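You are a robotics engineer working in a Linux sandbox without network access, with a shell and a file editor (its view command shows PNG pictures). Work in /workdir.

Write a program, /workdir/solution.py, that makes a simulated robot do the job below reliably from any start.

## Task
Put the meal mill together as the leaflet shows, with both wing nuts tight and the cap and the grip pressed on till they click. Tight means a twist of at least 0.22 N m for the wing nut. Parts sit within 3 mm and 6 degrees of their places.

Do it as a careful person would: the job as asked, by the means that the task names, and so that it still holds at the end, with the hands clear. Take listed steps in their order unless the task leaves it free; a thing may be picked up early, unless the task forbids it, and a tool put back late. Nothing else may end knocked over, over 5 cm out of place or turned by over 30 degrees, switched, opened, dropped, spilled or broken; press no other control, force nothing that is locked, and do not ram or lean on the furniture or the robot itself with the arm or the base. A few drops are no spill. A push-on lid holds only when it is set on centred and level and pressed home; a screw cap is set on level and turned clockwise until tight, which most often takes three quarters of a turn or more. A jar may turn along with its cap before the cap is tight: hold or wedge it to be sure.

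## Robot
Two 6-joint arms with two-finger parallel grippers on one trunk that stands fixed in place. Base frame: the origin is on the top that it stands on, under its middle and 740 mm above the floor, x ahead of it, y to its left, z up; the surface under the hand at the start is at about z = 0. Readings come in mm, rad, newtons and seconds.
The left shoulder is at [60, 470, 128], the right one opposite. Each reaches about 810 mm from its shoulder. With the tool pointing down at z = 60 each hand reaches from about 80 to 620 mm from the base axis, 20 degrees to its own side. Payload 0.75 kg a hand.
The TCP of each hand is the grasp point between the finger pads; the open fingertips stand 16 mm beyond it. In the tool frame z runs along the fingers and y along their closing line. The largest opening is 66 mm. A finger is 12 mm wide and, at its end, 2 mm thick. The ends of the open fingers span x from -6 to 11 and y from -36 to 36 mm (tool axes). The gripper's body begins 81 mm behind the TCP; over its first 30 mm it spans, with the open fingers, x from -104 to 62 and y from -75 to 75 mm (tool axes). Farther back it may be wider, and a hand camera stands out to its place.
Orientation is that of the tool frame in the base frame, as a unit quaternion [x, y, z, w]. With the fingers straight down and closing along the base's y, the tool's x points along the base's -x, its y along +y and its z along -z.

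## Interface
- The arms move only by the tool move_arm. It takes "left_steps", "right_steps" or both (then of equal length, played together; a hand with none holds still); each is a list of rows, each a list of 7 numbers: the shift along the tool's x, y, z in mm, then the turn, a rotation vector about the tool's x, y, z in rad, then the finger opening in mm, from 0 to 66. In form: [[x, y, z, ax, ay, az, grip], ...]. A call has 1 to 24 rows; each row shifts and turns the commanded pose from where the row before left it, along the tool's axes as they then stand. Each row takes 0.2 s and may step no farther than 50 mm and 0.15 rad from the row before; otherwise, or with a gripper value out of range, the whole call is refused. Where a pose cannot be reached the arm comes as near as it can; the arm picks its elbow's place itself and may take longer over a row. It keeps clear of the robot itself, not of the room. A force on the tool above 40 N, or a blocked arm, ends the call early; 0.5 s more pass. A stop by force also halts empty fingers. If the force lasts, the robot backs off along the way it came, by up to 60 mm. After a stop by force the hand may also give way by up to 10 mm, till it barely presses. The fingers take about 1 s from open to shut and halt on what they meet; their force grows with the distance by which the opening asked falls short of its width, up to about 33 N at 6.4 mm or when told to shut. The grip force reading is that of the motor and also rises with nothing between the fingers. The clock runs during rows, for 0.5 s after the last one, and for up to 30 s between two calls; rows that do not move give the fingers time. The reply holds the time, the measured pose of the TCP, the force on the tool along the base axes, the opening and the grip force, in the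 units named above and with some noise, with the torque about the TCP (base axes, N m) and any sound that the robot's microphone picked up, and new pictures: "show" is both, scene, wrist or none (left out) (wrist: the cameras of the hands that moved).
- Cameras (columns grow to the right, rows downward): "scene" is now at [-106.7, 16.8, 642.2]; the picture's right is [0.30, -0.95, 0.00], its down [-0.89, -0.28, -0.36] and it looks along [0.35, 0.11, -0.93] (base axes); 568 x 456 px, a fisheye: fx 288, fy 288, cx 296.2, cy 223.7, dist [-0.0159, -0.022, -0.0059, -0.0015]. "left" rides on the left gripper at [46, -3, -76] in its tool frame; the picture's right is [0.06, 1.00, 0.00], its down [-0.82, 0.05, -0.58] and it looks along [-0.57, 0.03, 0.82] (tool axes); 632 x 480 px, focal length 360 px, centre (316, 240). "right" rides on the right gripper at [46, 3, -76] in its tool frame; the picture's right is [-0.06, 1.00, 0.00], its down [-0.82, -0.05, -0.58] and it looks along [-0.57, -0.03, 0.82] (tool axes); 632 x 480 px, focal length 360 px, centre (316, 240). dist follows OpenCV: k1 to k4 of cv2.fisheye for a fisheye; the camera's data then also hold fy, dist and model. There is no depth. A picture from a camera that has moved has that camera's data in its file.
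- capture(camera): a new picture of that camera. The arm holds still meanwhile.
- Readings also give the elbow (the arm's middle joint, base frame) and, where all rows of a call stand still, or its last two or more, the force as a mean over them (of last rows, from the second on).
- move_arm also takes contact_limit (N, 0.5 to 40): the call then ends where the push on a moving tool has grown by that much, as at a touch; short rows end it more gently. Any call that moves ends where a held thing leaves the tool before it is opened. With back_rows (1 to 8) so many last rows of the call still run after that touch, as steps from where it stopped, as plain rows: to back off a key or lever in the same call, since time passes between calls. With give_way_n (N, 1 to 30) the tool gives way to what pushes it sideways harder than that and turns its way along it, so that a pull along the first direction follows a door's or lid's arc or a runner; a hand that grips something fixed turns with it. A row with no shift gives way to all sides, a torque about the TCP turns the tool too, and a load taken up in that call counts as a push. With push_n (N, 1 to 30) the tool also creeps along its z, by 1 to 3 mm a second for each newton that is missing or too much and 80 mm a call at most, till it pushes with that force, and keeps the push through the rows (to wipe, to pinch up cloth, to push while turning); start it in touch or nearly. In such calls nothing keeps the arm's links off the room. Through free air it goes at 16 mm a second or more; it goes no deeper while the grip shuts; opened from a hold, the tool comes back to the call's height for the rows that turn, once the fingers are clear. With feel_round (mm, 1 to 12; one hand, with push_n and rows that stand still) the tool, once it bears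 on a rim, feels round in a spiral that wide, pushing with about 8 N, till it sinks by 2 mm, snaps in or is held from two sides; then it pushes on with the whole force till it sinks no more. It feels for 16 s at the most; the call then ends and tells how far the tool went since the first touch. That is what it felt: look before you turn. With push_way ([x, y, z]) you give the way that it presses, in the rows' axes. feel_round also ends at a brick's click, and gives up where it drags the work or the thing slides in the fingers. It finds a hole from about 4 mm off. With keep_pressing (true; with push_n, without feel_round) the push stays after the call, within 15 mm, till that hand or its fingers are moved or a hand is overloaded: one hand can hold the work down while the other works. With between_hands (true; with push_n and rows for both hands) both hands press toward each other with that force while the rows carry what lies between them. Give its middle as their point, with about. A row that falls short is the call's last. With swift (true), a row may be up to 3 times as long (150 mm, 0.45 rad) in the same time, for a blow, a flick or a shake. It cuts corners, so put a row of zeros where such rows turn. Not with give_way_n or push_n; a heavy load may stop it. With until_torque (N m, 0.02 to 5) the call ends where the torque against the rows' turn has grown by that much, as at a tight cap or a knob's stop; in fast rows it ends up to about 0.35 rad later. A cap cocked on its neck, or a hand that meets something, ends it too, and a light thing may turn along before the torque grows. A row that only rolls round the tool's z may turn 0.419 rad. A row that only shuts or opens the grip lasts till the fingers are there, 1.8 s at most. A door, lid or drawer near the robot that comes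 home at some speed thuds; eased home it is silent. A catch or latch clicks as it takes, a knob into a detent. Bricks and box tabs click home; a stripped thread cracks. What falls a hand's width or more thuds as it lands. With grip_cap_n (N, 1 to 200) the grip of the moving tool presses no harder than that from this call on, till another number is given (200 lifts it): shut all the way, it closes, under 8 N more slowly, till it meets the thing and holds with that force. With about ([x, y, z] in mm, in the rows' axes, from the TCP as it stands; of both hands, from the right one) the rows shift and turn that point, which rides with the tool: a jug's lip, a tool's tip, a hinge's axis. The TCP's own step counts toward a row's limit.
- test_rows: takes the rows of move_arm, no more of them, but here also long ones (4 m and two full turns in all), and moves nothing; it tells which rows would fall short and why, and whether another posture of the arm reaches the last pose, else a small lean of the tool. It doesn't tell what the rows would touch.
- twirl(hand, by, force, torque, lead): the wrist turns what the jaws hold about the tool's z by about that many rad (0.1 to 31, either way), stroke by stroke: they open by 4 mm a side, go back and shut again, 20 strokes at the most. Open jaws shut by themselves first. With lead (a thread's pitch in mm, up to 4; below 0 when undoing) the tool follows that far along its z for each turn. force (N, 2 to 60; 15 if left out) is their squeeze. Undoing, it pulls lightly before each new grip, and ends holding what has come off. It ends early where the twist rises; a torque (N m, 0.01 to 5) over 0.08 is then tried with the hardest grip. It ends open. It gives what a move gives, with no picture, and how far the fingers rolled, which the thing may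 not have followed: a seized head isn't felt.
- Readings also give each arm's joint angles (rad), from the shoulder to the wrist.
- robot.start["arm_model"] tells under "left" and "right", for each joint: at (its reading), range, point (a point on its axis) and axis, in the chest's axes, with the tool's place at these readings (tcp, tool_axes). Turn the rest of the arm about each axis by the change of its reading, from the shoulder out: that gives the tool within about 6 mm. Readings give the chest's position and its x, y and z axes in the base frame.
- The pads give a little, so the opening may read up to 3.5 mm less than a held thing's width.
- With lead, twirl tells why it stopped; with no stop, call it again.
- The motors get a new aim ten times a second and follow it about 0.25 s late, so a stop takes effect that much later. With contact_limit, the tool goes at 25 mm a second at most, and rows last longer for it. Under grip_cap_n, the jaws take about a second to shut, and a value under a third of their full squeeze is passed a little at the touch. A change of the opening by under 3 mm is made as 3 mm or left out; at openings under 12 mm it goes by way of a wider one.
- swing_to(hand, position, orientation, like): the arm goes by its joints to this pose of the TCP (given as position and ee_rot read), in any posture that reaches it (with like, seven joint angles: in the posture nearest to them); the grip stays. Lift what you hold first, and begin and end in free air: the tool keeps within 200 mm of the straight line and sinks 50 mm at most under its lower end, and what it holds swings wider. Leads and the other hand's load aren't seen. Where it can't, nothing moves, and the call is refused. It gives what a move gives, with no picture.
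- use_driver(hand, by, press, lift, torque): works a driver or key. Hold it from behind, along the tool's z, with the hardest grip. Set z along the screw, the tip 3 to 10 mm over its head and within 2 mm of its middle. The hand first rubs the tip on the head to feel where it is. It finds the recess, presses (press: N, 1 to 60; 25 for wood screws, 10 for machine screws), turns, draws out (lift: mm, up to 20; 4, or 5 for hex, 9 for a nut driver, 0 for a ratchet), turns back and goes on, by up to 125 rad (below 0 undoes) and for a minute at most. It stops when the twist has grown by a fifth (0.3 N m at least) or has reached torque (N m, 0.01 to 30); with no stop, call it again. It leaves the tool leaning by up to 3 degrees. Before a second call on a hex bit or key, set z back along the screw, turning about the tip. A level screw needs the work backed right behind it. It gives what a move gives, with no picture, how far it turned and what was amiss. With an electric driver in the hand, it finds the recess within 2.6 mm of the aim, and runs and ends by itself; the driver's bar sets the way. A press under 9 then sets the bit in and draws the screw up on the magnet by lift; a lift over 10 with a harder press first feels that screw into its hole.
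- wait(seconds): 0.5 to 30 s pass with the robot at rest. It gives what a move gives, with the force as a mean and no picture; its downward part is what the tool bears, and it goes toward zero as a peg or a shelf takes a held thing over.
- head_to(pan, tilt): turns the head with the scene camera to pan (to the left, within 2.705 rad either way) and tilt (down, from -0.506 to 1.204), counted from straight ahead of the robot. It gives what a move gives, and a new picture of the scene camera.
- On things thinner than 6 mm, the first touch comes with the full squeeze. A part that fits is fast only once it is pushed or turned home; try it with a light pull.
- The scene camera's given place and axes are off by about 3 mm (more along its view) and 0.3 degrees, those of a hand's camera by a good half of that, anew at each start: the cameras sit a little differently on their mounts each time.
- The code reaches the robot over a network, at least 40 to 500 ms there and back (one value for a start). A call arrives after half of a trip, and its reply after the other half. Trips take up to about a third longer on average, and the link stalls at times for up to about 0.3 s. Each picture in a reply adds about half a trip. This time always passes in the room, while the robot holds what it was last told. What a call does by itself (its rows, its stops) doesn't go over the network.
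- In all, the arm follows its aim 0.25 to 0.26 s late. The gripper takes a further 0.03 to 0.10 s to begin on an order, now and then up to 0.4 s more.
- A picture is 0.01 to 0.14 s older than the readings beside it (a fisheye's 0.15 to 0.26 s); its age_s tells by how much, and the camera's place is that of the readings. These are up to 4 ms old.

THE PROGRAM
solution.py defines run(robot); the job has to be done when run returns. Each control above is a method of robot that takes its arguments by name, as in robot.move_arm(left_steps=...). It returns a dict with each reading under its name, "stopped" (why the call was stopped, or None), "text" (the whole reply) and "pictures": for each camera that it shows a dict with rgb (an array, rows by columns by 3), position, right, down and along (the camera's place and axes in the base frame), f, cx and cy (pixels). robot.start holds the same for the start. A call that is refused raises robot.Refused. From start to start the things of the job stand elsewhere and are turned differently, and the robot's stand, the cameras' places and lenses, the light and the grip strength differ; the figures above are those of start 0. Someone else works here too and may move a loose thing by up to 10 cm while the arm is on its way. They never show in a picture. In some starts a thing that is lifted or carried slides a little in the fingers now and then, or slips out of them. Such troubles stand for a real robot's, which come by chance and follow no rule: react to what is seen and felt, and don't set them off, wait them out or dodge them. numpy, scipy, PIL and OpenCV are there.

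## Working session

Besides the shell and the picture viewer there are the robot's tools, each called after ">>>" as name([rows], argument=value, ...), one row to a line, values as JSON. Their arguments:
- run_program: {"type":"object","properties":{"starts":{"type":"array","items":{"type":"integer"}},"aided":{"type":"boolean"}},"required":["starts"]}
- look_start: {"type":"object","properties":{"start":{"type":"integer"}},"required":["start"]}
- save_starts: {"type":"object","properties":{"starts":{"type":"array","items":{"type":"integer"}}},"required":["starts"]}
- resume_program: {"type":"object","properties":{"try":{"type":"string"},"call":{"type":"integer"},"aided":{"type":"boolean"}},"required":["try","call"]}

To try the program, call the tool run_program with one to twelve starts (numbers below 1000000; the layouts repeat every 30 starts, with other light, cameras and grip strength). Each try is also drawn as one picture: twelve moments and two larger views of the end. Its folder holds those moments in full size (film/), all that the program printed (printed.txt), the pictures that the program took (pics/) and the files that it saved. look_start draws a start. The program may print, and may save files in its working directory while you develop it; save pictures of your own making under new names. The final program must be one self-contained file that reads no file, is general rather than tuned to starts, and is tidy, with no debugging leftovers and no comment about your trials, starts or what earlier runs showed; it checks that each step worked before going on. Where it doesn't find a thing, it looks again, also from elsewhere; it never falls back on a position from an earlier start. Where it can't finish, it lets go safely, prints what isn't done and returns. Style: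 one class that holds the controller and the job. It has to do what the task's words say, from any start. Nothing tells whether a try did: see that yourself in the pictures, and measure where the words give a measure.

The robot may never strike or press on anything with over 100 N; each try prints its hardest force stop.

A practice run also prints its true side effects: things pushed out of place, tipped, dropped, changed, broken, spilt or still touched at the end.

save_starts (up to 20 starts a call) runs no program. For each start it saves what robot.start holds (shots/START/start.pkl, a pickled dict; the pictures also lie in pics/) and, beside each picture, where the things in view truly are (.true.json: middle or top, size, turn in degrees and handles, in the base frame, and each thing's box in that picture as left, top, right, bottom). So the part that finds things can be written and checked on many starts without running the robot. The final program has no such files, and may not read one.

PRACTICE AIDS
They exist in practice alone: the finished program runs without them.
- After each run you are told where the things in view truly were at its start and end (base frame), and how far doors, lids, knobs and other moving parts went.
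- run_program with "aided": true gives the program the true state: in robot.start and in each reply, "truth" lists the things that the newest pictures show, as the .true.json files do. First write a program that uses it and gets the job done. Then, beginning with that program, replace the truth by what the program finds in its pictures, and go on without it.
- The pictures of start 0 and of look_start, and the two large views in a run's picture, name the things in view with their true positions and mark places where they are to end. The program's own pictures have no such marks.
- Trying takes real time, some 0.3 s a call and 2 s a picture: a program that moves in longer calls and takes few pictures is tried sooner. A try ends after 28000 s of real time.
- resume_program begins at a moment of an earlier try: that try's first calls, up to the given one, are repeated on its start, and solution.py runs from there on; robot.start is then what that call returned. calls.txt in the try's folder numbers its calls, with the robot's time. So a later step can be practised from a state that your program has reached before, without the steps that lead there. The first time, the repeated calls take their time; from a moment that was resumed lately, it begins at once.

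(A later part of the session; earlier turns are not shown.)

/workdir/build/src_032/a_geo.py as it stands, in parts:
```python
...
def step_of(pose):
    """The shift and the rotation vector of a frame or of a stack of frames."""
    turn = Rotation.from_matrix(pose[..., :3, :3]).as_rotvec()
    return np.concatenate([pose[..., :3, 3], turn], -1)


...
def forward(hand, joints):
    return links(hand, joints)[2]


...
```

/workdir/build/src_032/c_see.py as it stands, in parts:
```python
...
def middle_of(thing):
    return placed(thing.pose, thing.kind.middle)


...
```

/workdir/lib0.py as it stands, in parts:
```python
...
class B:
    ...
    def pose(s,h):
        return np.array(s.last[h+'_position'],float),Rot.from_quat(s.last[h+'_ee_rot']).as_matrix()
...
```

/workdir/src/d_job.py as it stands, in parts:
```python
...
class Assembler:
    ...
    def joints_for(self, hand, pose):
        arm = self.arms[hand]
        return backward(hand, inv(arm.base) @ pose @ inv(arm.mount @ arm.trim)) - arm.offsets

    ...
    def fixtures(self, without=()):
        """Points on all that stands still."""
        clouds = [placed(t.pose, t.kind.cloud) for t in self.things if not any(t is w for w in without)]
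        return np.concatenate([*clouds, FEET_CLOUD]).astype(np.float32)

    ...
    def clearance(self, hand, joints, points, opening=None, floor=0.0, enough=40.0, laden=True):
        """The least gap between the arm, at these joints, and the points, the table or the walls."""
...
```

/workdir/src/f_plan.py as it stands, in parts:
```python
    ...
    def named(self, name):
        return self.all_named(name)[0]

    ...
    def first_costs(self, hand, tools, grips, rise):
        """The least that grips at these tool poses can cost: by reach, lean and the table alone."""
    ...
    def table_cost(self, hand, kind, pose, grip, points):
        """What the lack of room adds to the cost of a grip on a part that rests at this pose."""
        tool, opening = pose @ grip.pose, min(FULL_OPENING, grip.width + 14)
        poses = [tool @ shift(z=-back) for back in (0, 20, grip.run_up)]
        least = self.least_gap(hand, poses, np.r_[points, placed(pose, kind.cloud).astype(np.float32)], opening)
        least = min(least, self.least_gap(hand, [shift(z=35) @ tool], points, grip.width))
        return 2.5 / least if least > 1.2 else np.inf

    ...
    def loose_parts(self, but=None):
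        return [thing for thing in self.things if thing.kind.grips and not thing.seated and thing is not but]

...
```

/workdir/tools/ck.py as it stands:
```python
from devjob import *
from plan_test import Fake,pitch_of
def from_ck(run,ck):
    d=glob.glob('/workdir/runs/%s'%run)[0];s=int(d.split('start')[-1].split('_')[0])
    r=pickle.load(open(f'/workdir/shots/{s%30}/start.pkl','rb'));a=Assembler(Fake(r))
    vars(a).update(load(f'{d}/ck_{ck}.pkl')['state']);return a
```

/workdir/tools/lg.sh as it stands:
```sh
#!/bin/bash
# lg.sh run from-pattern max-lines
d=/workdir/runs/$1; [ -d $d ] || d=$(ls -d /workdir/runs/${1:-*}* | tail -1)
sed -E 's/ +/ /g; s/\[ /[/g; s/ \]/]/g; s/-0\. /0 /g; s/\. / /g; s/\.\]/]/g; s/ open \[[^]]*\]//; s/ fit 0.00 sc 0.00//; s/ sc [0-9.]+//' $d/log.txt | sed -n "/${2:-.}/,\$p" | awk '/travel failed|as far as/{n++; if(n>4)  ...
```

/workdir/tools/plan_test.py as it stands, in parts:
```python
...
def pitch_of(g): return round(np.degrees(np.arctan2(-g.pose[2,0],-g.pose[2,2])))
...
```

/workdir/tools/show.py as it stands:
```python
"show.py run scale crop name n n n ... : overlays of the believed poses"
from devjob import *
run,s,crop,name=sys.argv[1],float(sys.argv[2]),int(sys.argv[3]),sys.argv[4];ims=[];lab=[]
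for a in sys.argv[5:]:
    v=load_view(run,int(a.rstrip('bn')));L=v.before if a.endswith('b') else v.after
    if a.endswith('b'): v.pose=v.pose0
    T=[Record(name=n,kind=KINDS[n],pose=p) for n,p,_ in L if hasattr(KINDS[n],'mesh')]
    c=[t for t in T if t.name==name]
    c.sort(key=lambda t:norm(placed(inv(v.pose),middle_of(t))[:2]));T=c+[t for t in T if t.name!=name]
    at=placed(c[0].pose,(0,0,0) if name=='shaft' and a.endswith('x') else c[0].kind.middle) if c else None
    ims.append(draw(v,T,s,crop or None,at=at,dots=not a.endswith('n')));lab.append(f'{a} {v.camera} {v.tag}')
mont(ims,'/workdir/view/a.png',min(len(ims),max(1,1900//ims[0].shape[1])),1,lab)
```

```bash
cd /workdir; cp -r src build/src_036; for s in 26 11 19 22 23 25 27 29 1 2; do echo "== $s: $(grep -E "ALL DONE|FAILED|CRASH" runs/036_start$s/log.txt | cut -c1-150)"; grep CHECKPOINT runs/036_start$s/log.txt | awk '{printf "%s:%d ", $2, $4-l; l=$4}'; echo; done; W=170 tools/lg.sh 036_start29 "FOUND" 400 | grep -v -E "settled|views|hold moved|wings|stroke" | cut -c1-170 | tail -75
```

```text
== 26: ALL DONE
found:109 0:0 1:41 2:42 3:90 4:83 5:36 6:53 7:53 8:46 9:78 10:78 11:188 12:237 13:62 14:51 15:67 99:87 end:20 
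== 11: ALL DONE
found:75 0:49 1:40 2:41 3:80 4:56 5:36 6:72 7:44 8:50 9:87 10:67 11:187 12:215 13:48 14:41 15:77 99:42 end:16 
== 19: ALL DONE
found:75 0:0 1:38 2:40 3:58 4:57 5:33 6:50 7:145 8:53 9:168 10:77 11:173 12:306 13:59 14:59 15:68 99:43 end:26 
== 22: ALL DONE
found:77 0:0 1:56 2:37 3:52 4:53 5:36 6:41 7:46 8:46 9:84 10:46 11:156 12:212 13:42 14:55 15:76 99:68 end:18 
== 23: ALL DONE
found:71 0:23 1:43 2:46 3:81 4:63 5:59 6:62 7:48 8:79 9:61 10:54 11:158 12:240 13:46 14:55 15:48 99:44 end:16 
== 25: ALL DONE
found:72 0:22 1:43 2:40 3:57 4:56 5:128 6:43 7:45 8:48 9:43 10:117 11:177 12:455 13:58 14:43 15:55 99:55 end:25 
== 27: ALL DONE
found:74 0:22 1:41 2:41 3:137 4:63 5:35 6:54 7:52 8:47 9:89 10:64 11:193 12:243 13:104 14:75 15:50 99:75 end:41 
== 29: FAILED 2 cone burr the cone burr does not go into its place
found:71 0:22 1:45 2:68 end:199 
== 1: ALL DONE
found:72 0:25 1:79 2:53 3:59 4:67 5:42 6:49 7:42 8:45 9:65 10:54 11:265 12:450 13:47 14:65 15:54 99:115 end:22 
== 2: ALL DONE
found:77 0:45 1:161 2:41 3:60 4:57 5:38 6:70 7:45 8:72 9:89 10:123 11:159 12:224 13:49 14:40 15:75 99:46 end:37 
 TRUE mill shaft [290 -80 150] y179 t0
CHECKPOINT 2 call 206 real 630 (robot 385) clock 535
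STAGE 2 cone burr
 213 inspect cone burr d=[1.3 0.4 -0.6] r=[0 0 89] fit 0.72 [210, 213]
 plan cone burr right pitch 54 final True moves 1 drop 17 to [0 0 0] 4.3s
 220 pre-grasp d=[-0.4 0.9 -0.4] r=[-0.1 0 -0.2] fit 0.59 [220]
 222 grasp d=[-0.5 -0.4 -0] r=[0.1 0 -0.2] 
 225 in hand d=[0.4 0.5 -1.2] r=[1.7 -0.9 0.3] fit 0.57 [225]
 230 sighted d=[-0.6 -0.5 4.8] r=[-0.4 -0.1 1.6] fit 0.61 [230]
 [231 move_arm] stopped in row 4 (right hand): the held thing left the tool; the commanded pose is now the measured one heard: thud
 236 let go d=[-0.5 0.2 40.7] r=[0.3 0.3 50.9] fit 0.29 [234, 236]
 241 let go d=[0 -0.4 -2.2] r=[0 -0.1 -0.7] fit 0.22 [237, 239, 241]
 RECOVER cone burr
 SEARCH cone burr False
 got [('cone burr', array([480., -51., 17]), 0.29)] missing []
 257 inspect cone burr d=[-14.2 15.9 -0] r=[0 0 -89.1] fit 0.37 [255, 257]
 recovered True
 TRUE mill shaft [291 -79 150] y179 t0 ; cone burr [82 -252 30] y74 t14
 CHECK PAN
 261 let go d=[-0.2 0.1 0.8] r=[-0.1 -0.2 -1.3] fit 0.84 [261]
 TRUE meal pan [272 -80 25] y-90 t0
 268 inspect cone burr NO cone burr d=[0 0 -0] r=[0 0 -0] fit 0.37 [266, 268]
 SEARCH cone burr False
 got [('cone burr', array([675., 215., 17]), 0.5)] missing []
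 276 inspect cone burr NO cone burr d=[0 0 0] r=[0 0 -0] fit 0.63 
 SEARCH cone burr True
 got [('cone burr', array([28., -337., 17]), 0.33)] missing []
 317 inspect cone burr d=[-1.3 0.2 0.1] r=[0 0 -86.3] fit 0.52 [314, 317]
 plan cone burr NONE 0.2s
 SHOVE cone burr [27 -336 17] [27 -336 17]
 324 inspect cone burr d=[0.4 0 -0.1] r=[0 0 3.7] fit 0.60 [321, 324]
 plan cone burr NONE 0.3s
 SHOVE cone burr [27 -336 17] [27 -336 17]
 330 inspect cone burr d=[0 0.2 0] r=[0 0 85.9] fit 0.63 [327, 330]
 plan cone burr NONE 0.3s
 SHOVE cone burr [27 -336 17] [27 -336 17]
 336 inspect cone burr d=[-0.2 -0.2 -0.1] r=[0 0 85.2] fit 0.58 [333, 336]
 plan cone burr NONE 0.3s
 SHOVE cone burr [27 -336 17] [27 -336 17]
 342 inspect cone burr d=[-0.3 0.2 0.3] r=[0 0 -91.3] fit 0.52 [339, 342]
 plan cone burr NONE 0.8s
 SHOVE cone burr [27 -336 17] [27 -336 17]
 348 inspect cone burr d=[0.5 0.4 -0.2] r=[0 0 2.8] fit 0.54 [345, 348]
 plan cone burr NONE 0.3s
 SHOVE cone burr [27 -336 17] [27 -336 17]
 354 inspect cone burr d=[-0.2 -0.5 0.1] r=[0 0 4.4] fit 0.59 [351, 354]
 plan cone burr NONE 0.4s
 SHOVE cone burr [27 -336 17] [27 -336 17]
 360 inspect cone burr d=[0 -0.3 -0.1] r=[0 0 -3.2] fit 0.58 [357, 360]
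 plan cone burr NONE 0.9s
 SHOVE cone burr [27 -337 17] [27 -337 17]
 366 inspect cone burr d=[0.1 0.3 0.1] r=[0 0 91.5] fit 0.56 [363, 366]
 plan cone burr NONE 0.3s
 SHOVE cone burr [27 -336 17] [27 -336 17]
 372 inspect cone burr d=[-0.1 0.2 -0.1] r=[0 0.1 -179.9] fit 0.52 [369, 372]
 plan cone burr NONE 0.7s
 SHOVE cone burr [27 -336 17] [27 -336 17]
 379 inspect cone burr d=[-0.4 -0.4 0] r=[0 0 90.4] fit 0.58 [376, 379]
 plan cone burr NONE 0.5s
 SHOVE cone burr [27 -336 17] [27 -336 17]
 385 inspect cone burr d=[0.8 0.3 -0] r=[0 0 -86.8] fit 0.58 [382, 385]
 plan cone burr NONE 0.5s
 SHOVE cone burr [28 -336 17] [28 -336 17]
 391 inspect cone burr d=[-0.4 -0.5 0] r=[0 0 2.6] fit 0.56 [388, 391]
 plan cone burr NONE 0.5s
 SHOVE cone burr [27 -337 17] [27 -337 17]
 397 inspect cone burr d=[0.1 0.4 0] r=[0 -0.1 170.3] fit 0.54 [394, 397]
 plan cone burr NONE 0.2s
 SHOVE cone burr [27 -336 17] [27 -336 17]
 403 inspect cone burr d=[-0.2 0 0.1] r=[0 0 -85.3] fit 0.55 [400, 403]
 plan cone burr NONE 0.6s
 SHOVE cone burr [27 -336 17] [27 -336 17]
FAILED 2 cone burr the cone burr does not go into its place
CHECKPOINT end call 405 real 1152 (robot 774) clock 1154
the cone burr has slipped out of the right hand
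```

```bash
cd /workdir; export OMP_NUM_THREADS=1 OPENBLAS_NUM_THREADS=1; python tools/show.py 036_start29 1 0 "cone burr" 400 403; cd tools; python - <<'E'
from ck import *
a=from_ck('036_start29','end');t=a.named('cone burr');K=t.kind
print([(o.name,middle_of(o).round()) for o in a.things if norm(middle_of(o)-middle_of(t))<250])
print(a.arms['right'].offsets.round(3),step_of(a.arms['right'].base).round(2))
pts=a.fixtures(a.loose_parts())
P=t.pose@rz(np.arange(4)*pi/2);G=np.array([g.pose for g in K.grips])[:,None]
C=a.first_costs('right',P@G,K.grips,(0,0,35));print((C<np.inf).sum())
res=[]
for g,k in zip(*np.nonzero(C<np.inf)):
    T=P[k]@K.grips[g].pose;q=a.joints_for('right',T)
    res.append((round(a.clearance('right',q,pts,51,enough=12,laden=False),1),pitch_of(K.grips[g]),round(float(a.table_cost('right',K,P[k],K.grips[g],pts)),1),forward('right',q)[:3,3].round(),T[:3,3].round()))
for r in sorted(res,key=lambda r:-r[0])[:8]: print(r)
E
```

```text
[('worm', array([   1., -341.,   16.])), ('cone burr', array([  27., -336.,   17.]))]
[ 0.    0.   -0.01 -0.02 -0.02  0.06] [-0.47  0.71  1.4   0.    0.    0.  ]
0
```

View /workdir/view/a.png

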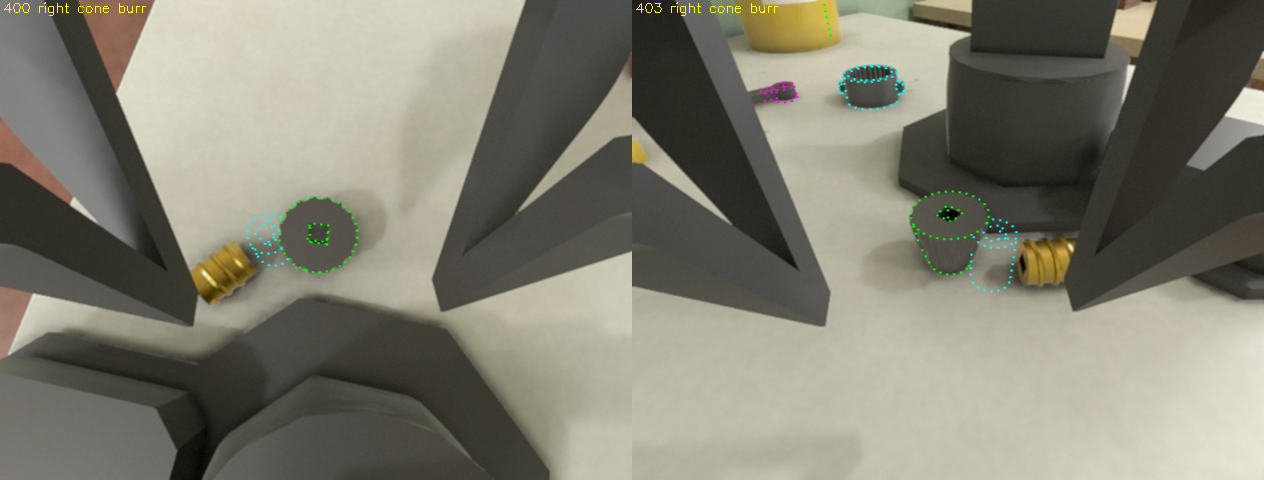

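```bash
cd /workdir; for f in runs/0{29,30,31,33,36}_start*/log.txt; do awk -v f=$f '/plan cone burr/{ if(s) print s; s=substr(f,6,11)" "$4" p"$6" "$8" d"$12; on=1; next} on&&/ plan |STAGE/{print s; s=""; on=0} on&&/in hand/{l=$0; sub(/.*d=/,"",l); sub(/ sc.*open/,"",l); gsub(/ +/," ",l); sub(/\[[0-9]+\]$/,"",l); s=s" IN"l} on&&/hold moved/{s=s" m"$4} on&&/left the tool/{s=s" SLIP@"$1$6} on&&/bad width/{s=s" BAD"} END{if(s) print s}' $f; done | grep -v NONE | cut -c1-150
```

```text
029_start0/ right p-50 True d3 IN[-0.3 0.3 0. ] r=[ 0.1 -0.1 -0.1] fit 0.73 [66.0, 34.2]  m0.3 m0.4 m0.7 m0.7 m0.7 m0.1
029_start1/ right p-50 True d3 IN[ 0.1 -0.1 0.2] r=[-0.6 -0.3 1.7] fit 0.61 [19.1, 33.4]  m0.2 m0.5 m0.4 m0.6
029_start13 left p50 True d3 IN[-0.1 -0.6 0.4] r=[-1.7 0.6 0.1] fit 0.64 [34.7, 65.7]  m0.2 m0.2 m0.2
029_start2/ right p0 False d0 SLIP@[1085
029_start2/ right p-50 True d0 SLIP@[2885
029_start2/ right p50 True d3 SLIP@[3086
029_start2/ right p-50 True d0 IN[-0.5 0.6 -1.4] r=[ 6.1 4.8 -0.3] fit 0.56 [65.9, 31.0]  m0.4 m0.6 m0.2 m1.1
029_start4/ right p50 True d3 IN[-0.3 0.2 -0.5] r=[-0. 0.4 0.2] fit 0.66 [19.0, 34.5]  m0.1 m0.1 m0.2 m0.2 m1.4
029_start7/ right p54 True d0 IN[-0.1 0.5 -0.5] r=[0.3 0.3 0.1] fit 0.53 [18.8, 33.6]  m0.7 m0.8 m0.8
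031_start0/ right p50 True d10 IN[-0.6 -0.5 -3. ] r=[-0.6 -0. 0.7] fit 0.56 [66.0, 34.8]  SLIP@[17213
031_start0/ right p50 True d10 IN[-3.2 1.1 -0.2] r=[1.8 4.2 0.3] fit 0.64 [66.0, 34.8]  m1.6 m0.1 m0.5
031_start13 left p54 True d7 IN[-0.1 -1.2 0.3] r=[-0.9 -0.1 -0.3] fit 0.71 [36.6, 66.0] 
031_start13 left p50 True d10 IN[-1.3 0.4 -0.4] r=[-1. 2.3 0.4] fit 0.70 [36.3, 66.0]  m0.2 m1.1 m1.1
031_start19 right p54 True d17 BAD
031_start19 right p50 True d13
031_start19 right p50 True d13 BAD
031_start19 right p54 True d13 IN[-0.8 -1. -0. ] r=[-1.2 0.5 -0.1] fit 0.67 [65.9, 38.3]  m0.7 m1.2 m1.3
031_start24 left p0 False d0 IN[ 0.2 0.1 -0.8] r=[-0.1 -0.2 -0.3] fit 0.78 [39.9, 66.1] 
031_start24 right p50 True d10 IN[ 1.8 -1.6 0.2] r=[-3. -3.5 0.1] fit 0.63 [66.1, 35.3]  SLIP@[2349
031_start24 right p84 True d13 IN[-0.7 0.1 -1.5] r=[ 0.2 -0.5 1.8] fit 0.70 [66.1, 35.7]  m0.1 m0.0 m0.6 m1.0 m0.1 m0.3 m0.2 m0.3 m0.1 m0.4
031_start24 right p-72 True d10 IN[-0.2 0.2 -0.4] r=[-0.3 0.4 -0.8] fit 0.57 [66.1, 35.7]  m0.0 m0.1 m1.1 m0.7 m0.2 m0.2 m0.2 m0.4 m0.2 m0.2
031_start24 right p-72 True d17 IN[-0.4 0.2 -0.9] r=[ 1.1 -0.4 1.9] fit 0.55 [66.1, 38.5]  m0.1 m0.1 m0.1 m0.1 m0.1 m0.3 m0.5
031_start24 left p-72 True d7
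031_start24 left p84 True d10 IN[ 0.6 -0.5 -2.5] r=[ 0.5 0.2 -1.5] fit 0.68 [36.0, 66.1]  m0.0 m0.1 m0.6 m0.4 m0.5 m0.6 m0.4 m0.3
031_start24 left p84 True d17 IN[ 0.5 0.9 -4. ] r=[-0.7 -0.4 -0.8] fit 0.67 [38.8, 66.1]  m0.1 m0.1 m0.0 m0.1 m0.3 m0.4 m2.3 m2.3
031_start24 left p-72 True d17 IN[-0.8 0.7 -1.2] r=[ 0.4 -0.5 1. ] fit 0.56 [38.8, 66.1]  m0.1 m0.0 m0.1 m0.9 m1.3 m0.3 m0.5 m0.5 m0.6 m0.3 m0.4
031_start24 left p84 True d20 IN[-0.4 0.2 -3.2] r=[-0.2 -1.2 1.7] fit 0.68 [38.8, 66.1]  m0.0 m0.1 m0.6 m0.9 m0.2 m0.3 m0.3 m0.5 m0.3 m0.5
031_start24 left p84 True d17 IN[-0.2 0.6 -0.4] r=[ 0.3 -0.2 1. ] fit 0.65 [38.8, 66.1]  m0.0 m0.1 m0.6 m1.0
031_start24 left p84 True d17 IN[-0.6 0.5 -3.5] r=[-0.9 0.1 0.7] fit 0.68 [38.1, 66.1]  m0.1 m0.1 m0.6 m0.7 m0.4 m9.9
031_start24 left p84 True d10 IN[-0.3 -0.1 -0.5] r=[0.6 0.2 0.8] fit 0.70 [35.3, 66.1]  m0.1 m0.1 m0.5 m0.7 m0.2 m0.3 m0.2 m0.2 m0.4 m0.5
031_start24 left p84 True d13 IN[-0.6 0.6 -4. ] r=[-0.4 -0.3 0.5] fit 0.73 [35.7, 66.1]  m0.1 m0.1 m0.3 m0.6
031_start8/ right p50 True d13 IN[ 0.4 0.4 -1.1] r=[0.3 0.2 0.1] fit 0.74 [65.7, 39.0]  m0.0 m0.1 m0.2 m0.9
033_start0/ right p50 True d7 SLIP@[2166
033_start0/ right p50 True d7 IN[-1.5 0.8 -1.7] r=[1.8 3.7 0.2] fit 0.57 [66.0, 37.6]  m0.2 m1.9 m4.2 m1.3
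033_start10 left p50 True d7 IN[-0.7 0.7 0. ] r=[1.7 2.5 0.2] fit 0.71 [36.0, 66.0]  m0.0 m0.1 m0.1 m0.1 m0.2
033_start11 right p50 True d10 IN[1.6 0.7 0.6] r=[ 0. -1.8 0.1] fit 0.62 [19.0, 36.5]  m0.1 m0.4 m1.4
033_start13 left p50 True d10 IN[-0.3 -1.1 0. ] r=[-1.2 0.5 0.1] fit 0.67 [36.3, 66.0] 
033_start13 left p50 True d7 IN[-0.3 0.1 -0.2] r=[-0. 1.2 -0.3] fit 0.67 [36.9, 66.0]  m0.6 m1.2 m0.6
033_start14 right p50 True d7 IN[ 0.2 0.4 -0.1] r=[ 0.7 0.9 -0.1] fit 0.67 [18.8, 36.5]  m1.1 m0.2 m1.3
033_start16 right p50 True d10 IN[-0.4 0.3 -0.2] r=[ 1.9 1.8 -0. ] fit 0.73 [19.0, 37.2]  m0.2 m1.0 m0.7
033_start17 right p50 True d7 IN[-0.1 0.7 -0.2] r=[ 0.5 0.5 -0.2] fit 0.74 [19.0, 35.8]  m0.2 m0.1 m0.1 m0.7
033_start19 right p50 True d13 SLIP@[2104
033_start19 right p50 True d13
033_start19 right p50 True d13
033_start19 right p54 True d17 BAD
033_start19 right p54 True d13
033_start19 right p54 True d13 IN[-1.8 -4.9 0. ] r=[-2.6 0.7 0.3] fit 0.66 [65.9, 39.7]  m0.2 m0.3 m0.3 m1.4
033_start21 right p50 True d10
033_start21 right p50 True d17 IN[-0.2 0.4 -0.1] r=[ 0.1 -0.2 0.3] fit 0.63 [66.1, 39.8]  m0.1 m0.2 m0.4
033_start22 left p54 True d13 IN[ 0.1 1.2 -1. ] r=[ 0.1 0.2 -0.3] fit 0.64 [39.3, 65.9]  m0.3 m0.1 m0.6
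036_start1/ left p50 True d7 IN[-0.2 -1.6 -0.5] r=[-0.8 -0.2 -0.1] fit 0.52 [37.0, 66.0]  m0.2 m0.3 m0.7
036_start11 right p50 True d7 IN[0.7 0.7 0.2] r=[-0.5 -2.2 0.4] fit 0.67 [18.6, 35.7]  m0.1 m0.1 m0.3 m0.4 m0.4 m1.3 m1.0
036_start19 right p54 True d10 IN[-0.8 -1.5 -0.9] r=[-1.5 -1.2 -0. ] fit 0.69 [65.9, 36.7]  m0.2 m0.2 m0.2 m1.7
036_start2/ right p50 True d7 IN[-2.4 0.6 -0.9] r=[ 1.7 4.8 -0.6] fit 0.58 [65.9, 36.2]  m0.1 m0.1 m3.2
036_start22 left p54 True d13 IN[ 0.2 1.2 -0.7] r=[ 0.3 -0. -0.4] fit 0.61 [39.3, 65.9]  m0.1 m0.1 m1.6
036_start23 right p50 True d10 IN[0.9 0.2 0.1] r=[ 0.2 -0.3 -0. ] fit 0.72 [66.0, 36.2]  m0.1 m0.2 m0.2 m0.3 m0.2
036_start25 left p0 False d0 IN[-0.1 0.1 -0.7] r=[-0.2 0.3 0.5] fit 0.71 [39.2, 66.0] 
036_start25 left p50 True d10 IN[-0.5 -0.6 -0.6] r=[-0.9 0.2 -0.3] fit 0.74 [36.4, 65.6]  m0.1 m0.1 m0.3 m0.7
036_start26 left p50 True d10 SLIP@[2096
036_start26 right p50 True d10 IN[ 0.3 -2.2 -1.1] r=[-3.3 -0.3 0.2] fit 0.65 [66.0, 34.5]  m1.7 m1.7 SLIP@[2772
036_start27 right p50 True d10 IN[-1.3 -0.8 0.7] r=[-0.2 3. 0.2] fit 0.63 [18.8, 37.0]  SLIP@[1964
036_start27 right p50 True d10 IN[-3.4 -0.6 -2.9] r=[-1.4 5.6 0.2] fit 0.57 [18.8, 34.4]  m0.4 m0.3 m0.3 m1.5 m0.7 m0.1 m0.6
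036_start29 right p0 False d0 IN[ 0. -0.6 0. ] r=[ 0.4 0. -0.6] fit 0.67 [66.1, 39.8] 
036_start29 right p54 True d17 IN[ 0.4 0.5 -1.2] r=[ 1.7 -0.9 0.3] fit 0.57 [66.1, 38.9]  SLIP@[2314
```

```bash
cd /workdir; ls runs/036_start29/film | head -20; python - <<'E'
import cv2,glob
f=sorted(glob.glob('/workdir/runs/036_start29/film/*'));print([ (x.split('/')[-1],cv2.imread(x).shape) for x in f][-4:])
E
```

```text
00_0s.png
01_30s.png
02_54s.png
03_98s.png
04_159s.png
05_274s.png
06_346s.png
07_484s.png
08_672s.png
09_884s.png
10_986s.png
11_1154s.png
[('08_672s.png', (400, 640, 3)), ('09_884s.png', (400, 640, 3)), ('10_986s.png', (400, 640, 3)), ('11_1154s.png', (400, 640, 3))]
```

View /workdir/runs/036_start29/film.png

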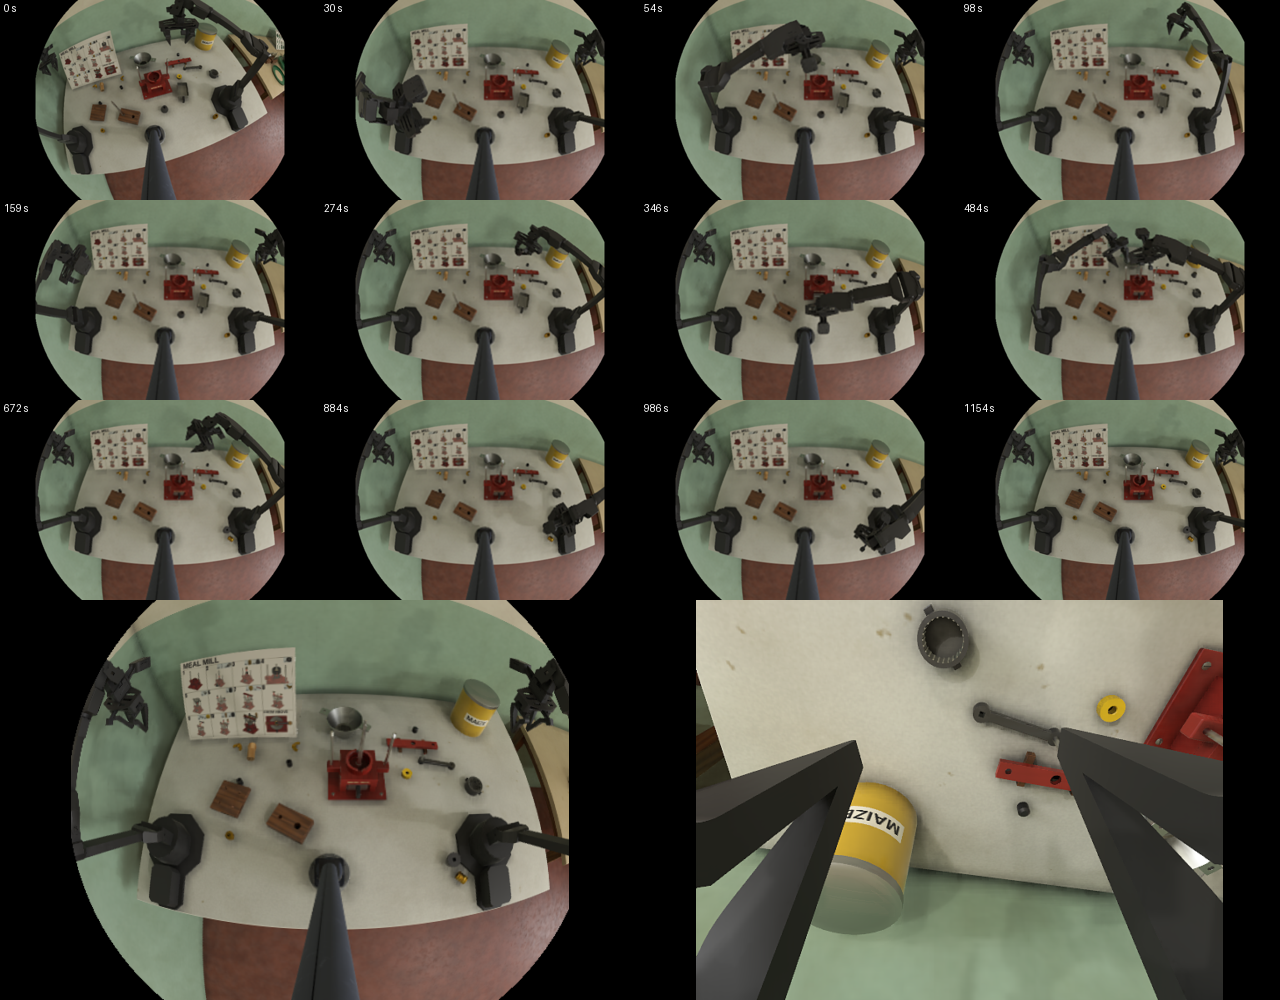

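```bash
cd /workdir && wc -l src/*.py && cat src/b_parts.py
```

```text
   262 src/a_geo.py
    67 src/b_models.py
   136 src/b_parts.py
   415 src/c_see.py
   329 src/d_job.py
   400 src/e_look.py
   193 src/f_plan.py
   719 src/g_work.py
  2521 total


# ------------------------------------------------------------------------- the parts
# Each has its origin in the middle of its bottom. Ears, lugs and wings lie along y.

ROUND = 24
PITCHES = (0, -12, 12, -24, 24, -33, 33, -40, 40, -44, 46, 50, 54)
STEEP_PITCHES = (*PITCHES, -50, -60, 62, -72, 72, -84, 84)


def pinches(width, spots, depth, pitches=PITCHES, headings=(0,), cost=0.0, axes=np.eye(4), dip=0.0):
    """Grips that close on a spot of a part, depth behind the fingertips. The first spot is best.

    With dip, the fingers are aimed so much deeper, to have their tips on the table.
    """
    return [Record(width=width, cost=cost + 0.3 * rank + abs(pitch) / 100, dip=dip,
                   pose=shift(*spot) @ axes @ pointing(radians(heading), radians(pitch)) @ shift(-3, 0, depth - 16))
            for rank, spot in enumerate(spots) for heading in headings for pitch in pitches]


def round_pinches(width, z, depth=5, headings=(0,)):
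    """Grips across a turned part; those off its axis are for when it lies on its side."""
    return [*pinches(width, [(0, 0, z)], depth, STEEP_PITCHES, headings),
            *(grip for x in (-2.5, 2.5) for grip in pinches(width, [(x, 0, z)], depth, (-43, -40, 47, 50), headings))]


def kind_of(colour, lofts, order=ROUND, tilts=(0,), grips=(), painted=None):
    """A kind of thing. It looks the same at order turns, and can rest at these tilts about y.

    A tilt that is a pair also gives a roll about the thing's own axis.
    """
    mesh = solid(*lofts)
    middle = (mesh.corners.min(0) + mesh.corners.max(0)) / 2
    rests = [ry(tilt) @ rz(roll) @ shift(*-middle) for tilt, roll in radians([np.r_[t, 0][:2] for t in tilts])]
    radius = norm(mesh.corners - middle, axis=1).max()
    cloud = cloud_of(mesh, 3.0 if len(grips) or len(lofts) > 9 and radius < 200 else 6.0 if radius < 90 else 12.0)
    for grip in grips:
        seen = placed(inv(grip.pose), cloud)
        grip.run_up = max(55.0, 40 - seen[(abs(seen[:, :2]) < (35, grip.width / 2 + 25)).all(1), 2].min())
    return Record(colour=colour, mesh=mesh, paint=solid(*lofts[:painted]), cloud=cloud, middle=middle,
                  radius=radius, order=order,
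                  rests=[shift(z=-placed(rest, mesh.corners)[:, 2].min()) @ rest for rest in rests],
                  grips=[g for g in grips if gap(placed(inv(g.pose), cloud), BODY_PLANES) > 8])


def tray_ring(inset, z):
    return octagon(inset - 28.6, 28.6 - inset, inset - 27, 59.4 - inset, z, 2.2)


POST = 74.0
CRANK_ARM = 110.0
LEG = np.array([(-49.6, 33.6), (-41.6, 30.6), (49.6, 30.6), (49.6, 49.6), (-49.6, 49.6)])
WING = placed(rz(pi / 2) @ rx(pi / 2),
              prism([(7.5, 2), (12, 3), (19, 12), (19, 20), (12.3, 21), (7.5, 13)], -2, 2))
PANELS = list(product(range(6, 200, 88), range(-204, 200, 102)))
WALL_PINCHES = [Record(width=2.0, dip=0.0, cost=0.1 + abs(pitch) / 100 + abs(abs(side) - 30) / 200,
                       pose=rz(radians(side)) @ shift(48.5, 0, 47) @ ry(radians(24))
                       @ pointing(way * pi / 2, radians(pitch)) @ shift(-3, 0, -8))
                for side in (-45, -30, -15, 0, 15, 30, 45) for way in (-1, 1) for pitch in (-20, 0, 20, 35)]
# For a nut that lies on its hub and one wing: a corner of one fingertip slides over the table to that wing.
LOW_WING_PINCHES = [grip for pitch in (-84, -72, -60, 50, 62, 72, 84) for lean in [radians(90 - abs(pitch))]
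                    for grip in pinches(38, [(0, 0, 15)], -5 * np.tan(lean), [pitch], (-4.5, 4.5), 1.0,
                                        dip=6 / np.cos(lean))]

KINDS = {
    'mill': kind_of('red', [
        box(-73.8, 58.8, -83.6, 83.6, 0.4, 8), box(-49.6, 49.6, -49.6, 49.6, 46.8, 73.4),
        box(40, 49.6, -31, 31, 8, 46.8), prism(LEG, 8, 46.8)[:-1], prism(LEG[::-1] * (1, -1), 8, 46.8)[:-1],
        lathe((37, 73.4), (37, 95.2), (29.1, 95.2), (29.1, 80.1), (23.6, 80.1), (23.6, 74.2), (4.6, 74.2),
              (4.6, 74.1), count=32),
        *(lathe((5, 8), (5, 8.6), (0, 9.5), count=12) + (x, y, 0) for x in (-57.9, 43.7) for y in (-69.6, 69.6)),
        *both_ways(soft_box(-12.4, 12.4, 46, 86.1, 49.2, 72.4, 1.6), mouth(rectangle(28.8, 36.7, -6, 6, 95.2)),
                   lathe((3.85, 73), (3.85, 206.1), (2.9, 207.9), (0, 207.9), count=16) + (0, POST, 0))], 1),
    'pan': kind_of('dark', [
        soft_box(-5.5, 5.5, -59.2, -26.5, 8.3, 31.4, 1.4),
        capped(tray_ring(0, 0), tray_ring(0, 33.6), tray_ring(0.4, 33.6), tray_ring(0.4, 1.2))], 1,
        grips=[*pinches(11, [(0, -50, 22), (0, -46, 22)], 10, (0, -8, 8, -15, 15, -20, 20, -25, 25, -35, 35, 45), (90, 270)),
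               *pinches(58, [(0, 10, 24), (0, -12, 24), (0, 35, 24)], 8, PITCHES, (90, 270), 0.5),
               *pinches(1.2, [(0, 59, 27)], 8, PITCHES, (0, 180), 1.0)], painted=1),
    'shaft': kind_of('steel', [
        lathe((0, 0), (2.8, 0), (4, 2), (4, 22), (8, 22), (8, 27.5), square(10, 27.5), square(10, 91),
              (5, 96.6), (5, 166), square(7.1, 166), square(7.1, 178.2), (2.9, 184), (2.9, 193.2), (1.5, 196),
              (0, 196))], 4, (91.2,),
        [*pinches(10, [(0, 0, 135), (0, 0, 110)], 12, STEEP_PITCHES, (0, 22, 45, 68)),
         *pinches(10, [(0, 0, 105)], 3.5, (-84, -72, -60, -44, 46, 62, 72, 84), cost=1.0)]),
    'cone burr': kind_of('dark', [
        lathe(square(10.3, 0), (20.7, 0), (17.75, 17), (12.35, 34), square(10.3, 34), square(10.3, 0))], 4, (0, 104, 180),
        pinches(37, [(0, 0, 13), (0, 0, 19)], 8, STEEP_PITCHES, range(0, 90, 15))),
    'worm': kind_of('gold', [
        lathe(square(10.4, 0), (11.1, 0), (11.1, 32), square(10.4, 32), square(10.4, 0))], 4, (0, 90),
        pinches(23, [(0, 0, 19)], 8, STEEP_PITCHES, range(0, 90, 15))),
    'ring burr': kind_of('dark', [
        lathe((23.3, 0), (28.75, 0), (28.75, 28), (23.3, 28), (23.3, 0), count=32),
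        *both_ways(box(-4.5, 4.5, 28.4, 35.6, 8, 17.7))], 2, (0,),
        pinches(58, [(0, 0, 20), (0, 0, 16)], 8, STEEP_PITCHES, range(45, 136, 9))),
    'hopper': kind_of('steel', [
        lathe((31, 0), (32.6, 0), (32.6, 14.5), (57.8, 66), (55.5, 66), (29.9, 13.4), (23.3, 13), (23.3, 10), (31, 10),
              (31, 0), count=32),
        *both_ways(box(-12.8, 12.8, 56.5, 87.6, 60.2, 66), mouth(circle(5.05, 66), 0, POST))], 2,
        grips=WALL_PINCHES, painted=1),
    'spacer': kind_of('dark', [lathe((4.8, 0), (8.8, 0), (8.8, 20), (5.0, 20), (4.8, 0))], ROUND, (0, 90),
                      round_pinches(18, 12, 6)),
    'bridge': kind_of('red', [
        box(-14, 14, -90, 90, 0, 10), mouth(circle(8.1, 10)), *both_ways(mouth(circle(4.8, 10), 0, POST))], 2,
        grips=[*pinches(28, [(0, 0, 5), (0, 20, 5), (0, -20, 5)], 4, PITCHES[:9], (90,)),
               *pinches(28, [(0, 0, 8), (0, 35, 8), (0, -35, 8)], 3, PITCHES[:9], (90,), 0.6)]),
    'bush': kind_of('gold', [
        lathe((5.1, 0), (7.8, 0), (7.8, 10), (12, 10), (12, 22), (5.1, 22), (5.1, 0))], ROUND, (0, 90, 180),
        [*round_pinches(24, 16.5, 4), *pinches(24, [(0, 0, 14)], 4, (-140, -130, 130, 140))]),
    'wing nut': kind_of('gold', [lathe((4.3, 0), (8, 0), (8, 11), (4.3, 11), (4.3, 0)), *both_ways(WING)], 2,
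                        (0, 90, (90, 18), (90, -18)),
                        [*round_pinches(38, 16),
                         *LOW_WING_PINCHES, *pinches(16, [(0, 0, 6)], 4, PITCHES, (90,), 0.2),
                         *pinches(11, [(-4, 0, 5.5)], 4, PITCHES[:9], (90, 270), 1.0, ry(-pi / 2))]),
    'setting ring': kind_of('gold', [lathe((5.1, 0), (16.2, 0), (16.2, 13.5), (5.1, 13.5), (5.1, 0))], ROUND, (0, 90),
                            round_pinches(32, 9)),
    'crank': kind_of('dark', [
        lathe((0, 0), (11.9, 0), (11.9, 13.7), square(7.1, 13.7), square(7.1, 0)),
        box(10, CRANK_ARM - 9, -7, 7, 5.1, 12.4),
        lathe((0, 0), (10.8, 0), (10.8, 13.7), (0, 13.7)) + (CRANK_ARM, 0, 0),
        lathe((3.9, 13.7), (3.9, 42), (2.5, 44.8), (0, 44.8), count=16) + (CRANK_ARM, 0, 0)], 1,
        grips=pinches(14, [(30, 0, 9), (45, 0, 9), (65, 0, 9)], 5, PITCHES[:9], (0, 180)), painted=3),
    'grip': kind_of('wood', [
        lathe((0, 1), (4.2, 1), (4.2, 0), (13, 0), (13.1, 34), (15.5, 46), (13, 55.8), (6.5, 59.7), (0, 59.7))],
        ROUND, (0, 87), [*pinches(26, [(0, 0, 26)], 8, STEEP_PITCHES), *pinches(31, [(0, 0, 45)], 10)]),
    'cap': kind_of('dark', [lathe((0, 1), (3.2, 1), (3.2, 0), (9.7, 0), (9.7, 15.7), (5.8, 19.8), (0, 19.8))], ROUND,
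                   (0, 90, 180), [*round_pinches(20, 10, 6), *pinches(20, [(0, 0, 9)], 5, (-140, -130, 130, 140))]),
    'block': kind_of('brown', [box(-35, 35, -55, 55, 0, 26)], 2),
    'board': kind_of('brown', [box(-50, 50, -50, 50, 0, 12),
                               *(box(x - 3, x + 3, y - 3, y + 3, 12, 20) for x in (-26, 26) for y in (-26, 26))], 4),
    'rest': kind_of('brown', [box(-6, 6, -39, 39, 0, 12), *both_ways(box(-28, 28, 39, 51, 0, 12))], 2),
    'tin': kind_of('gold', [lathe((66, 0), (66, 150)), lathe((66, 150), (66, 176), (0, 176))], painted=1),
    'leaflet': kind_of('red', [placed(shift(-75) @ ry(-pi / 3), loft) for loft in (
        *(mouth(rectangle(x + 12, x + 36, y + 34, y + 68, 0.1)) for x, y in PANELS), box(0, 303, -209, 209, -3, 0),
        *(mouth(rectangle(x, x + 88, y, y + 102, 0)) for x, y in PANELS))], 1, painted=len(PANELS)),
}
```

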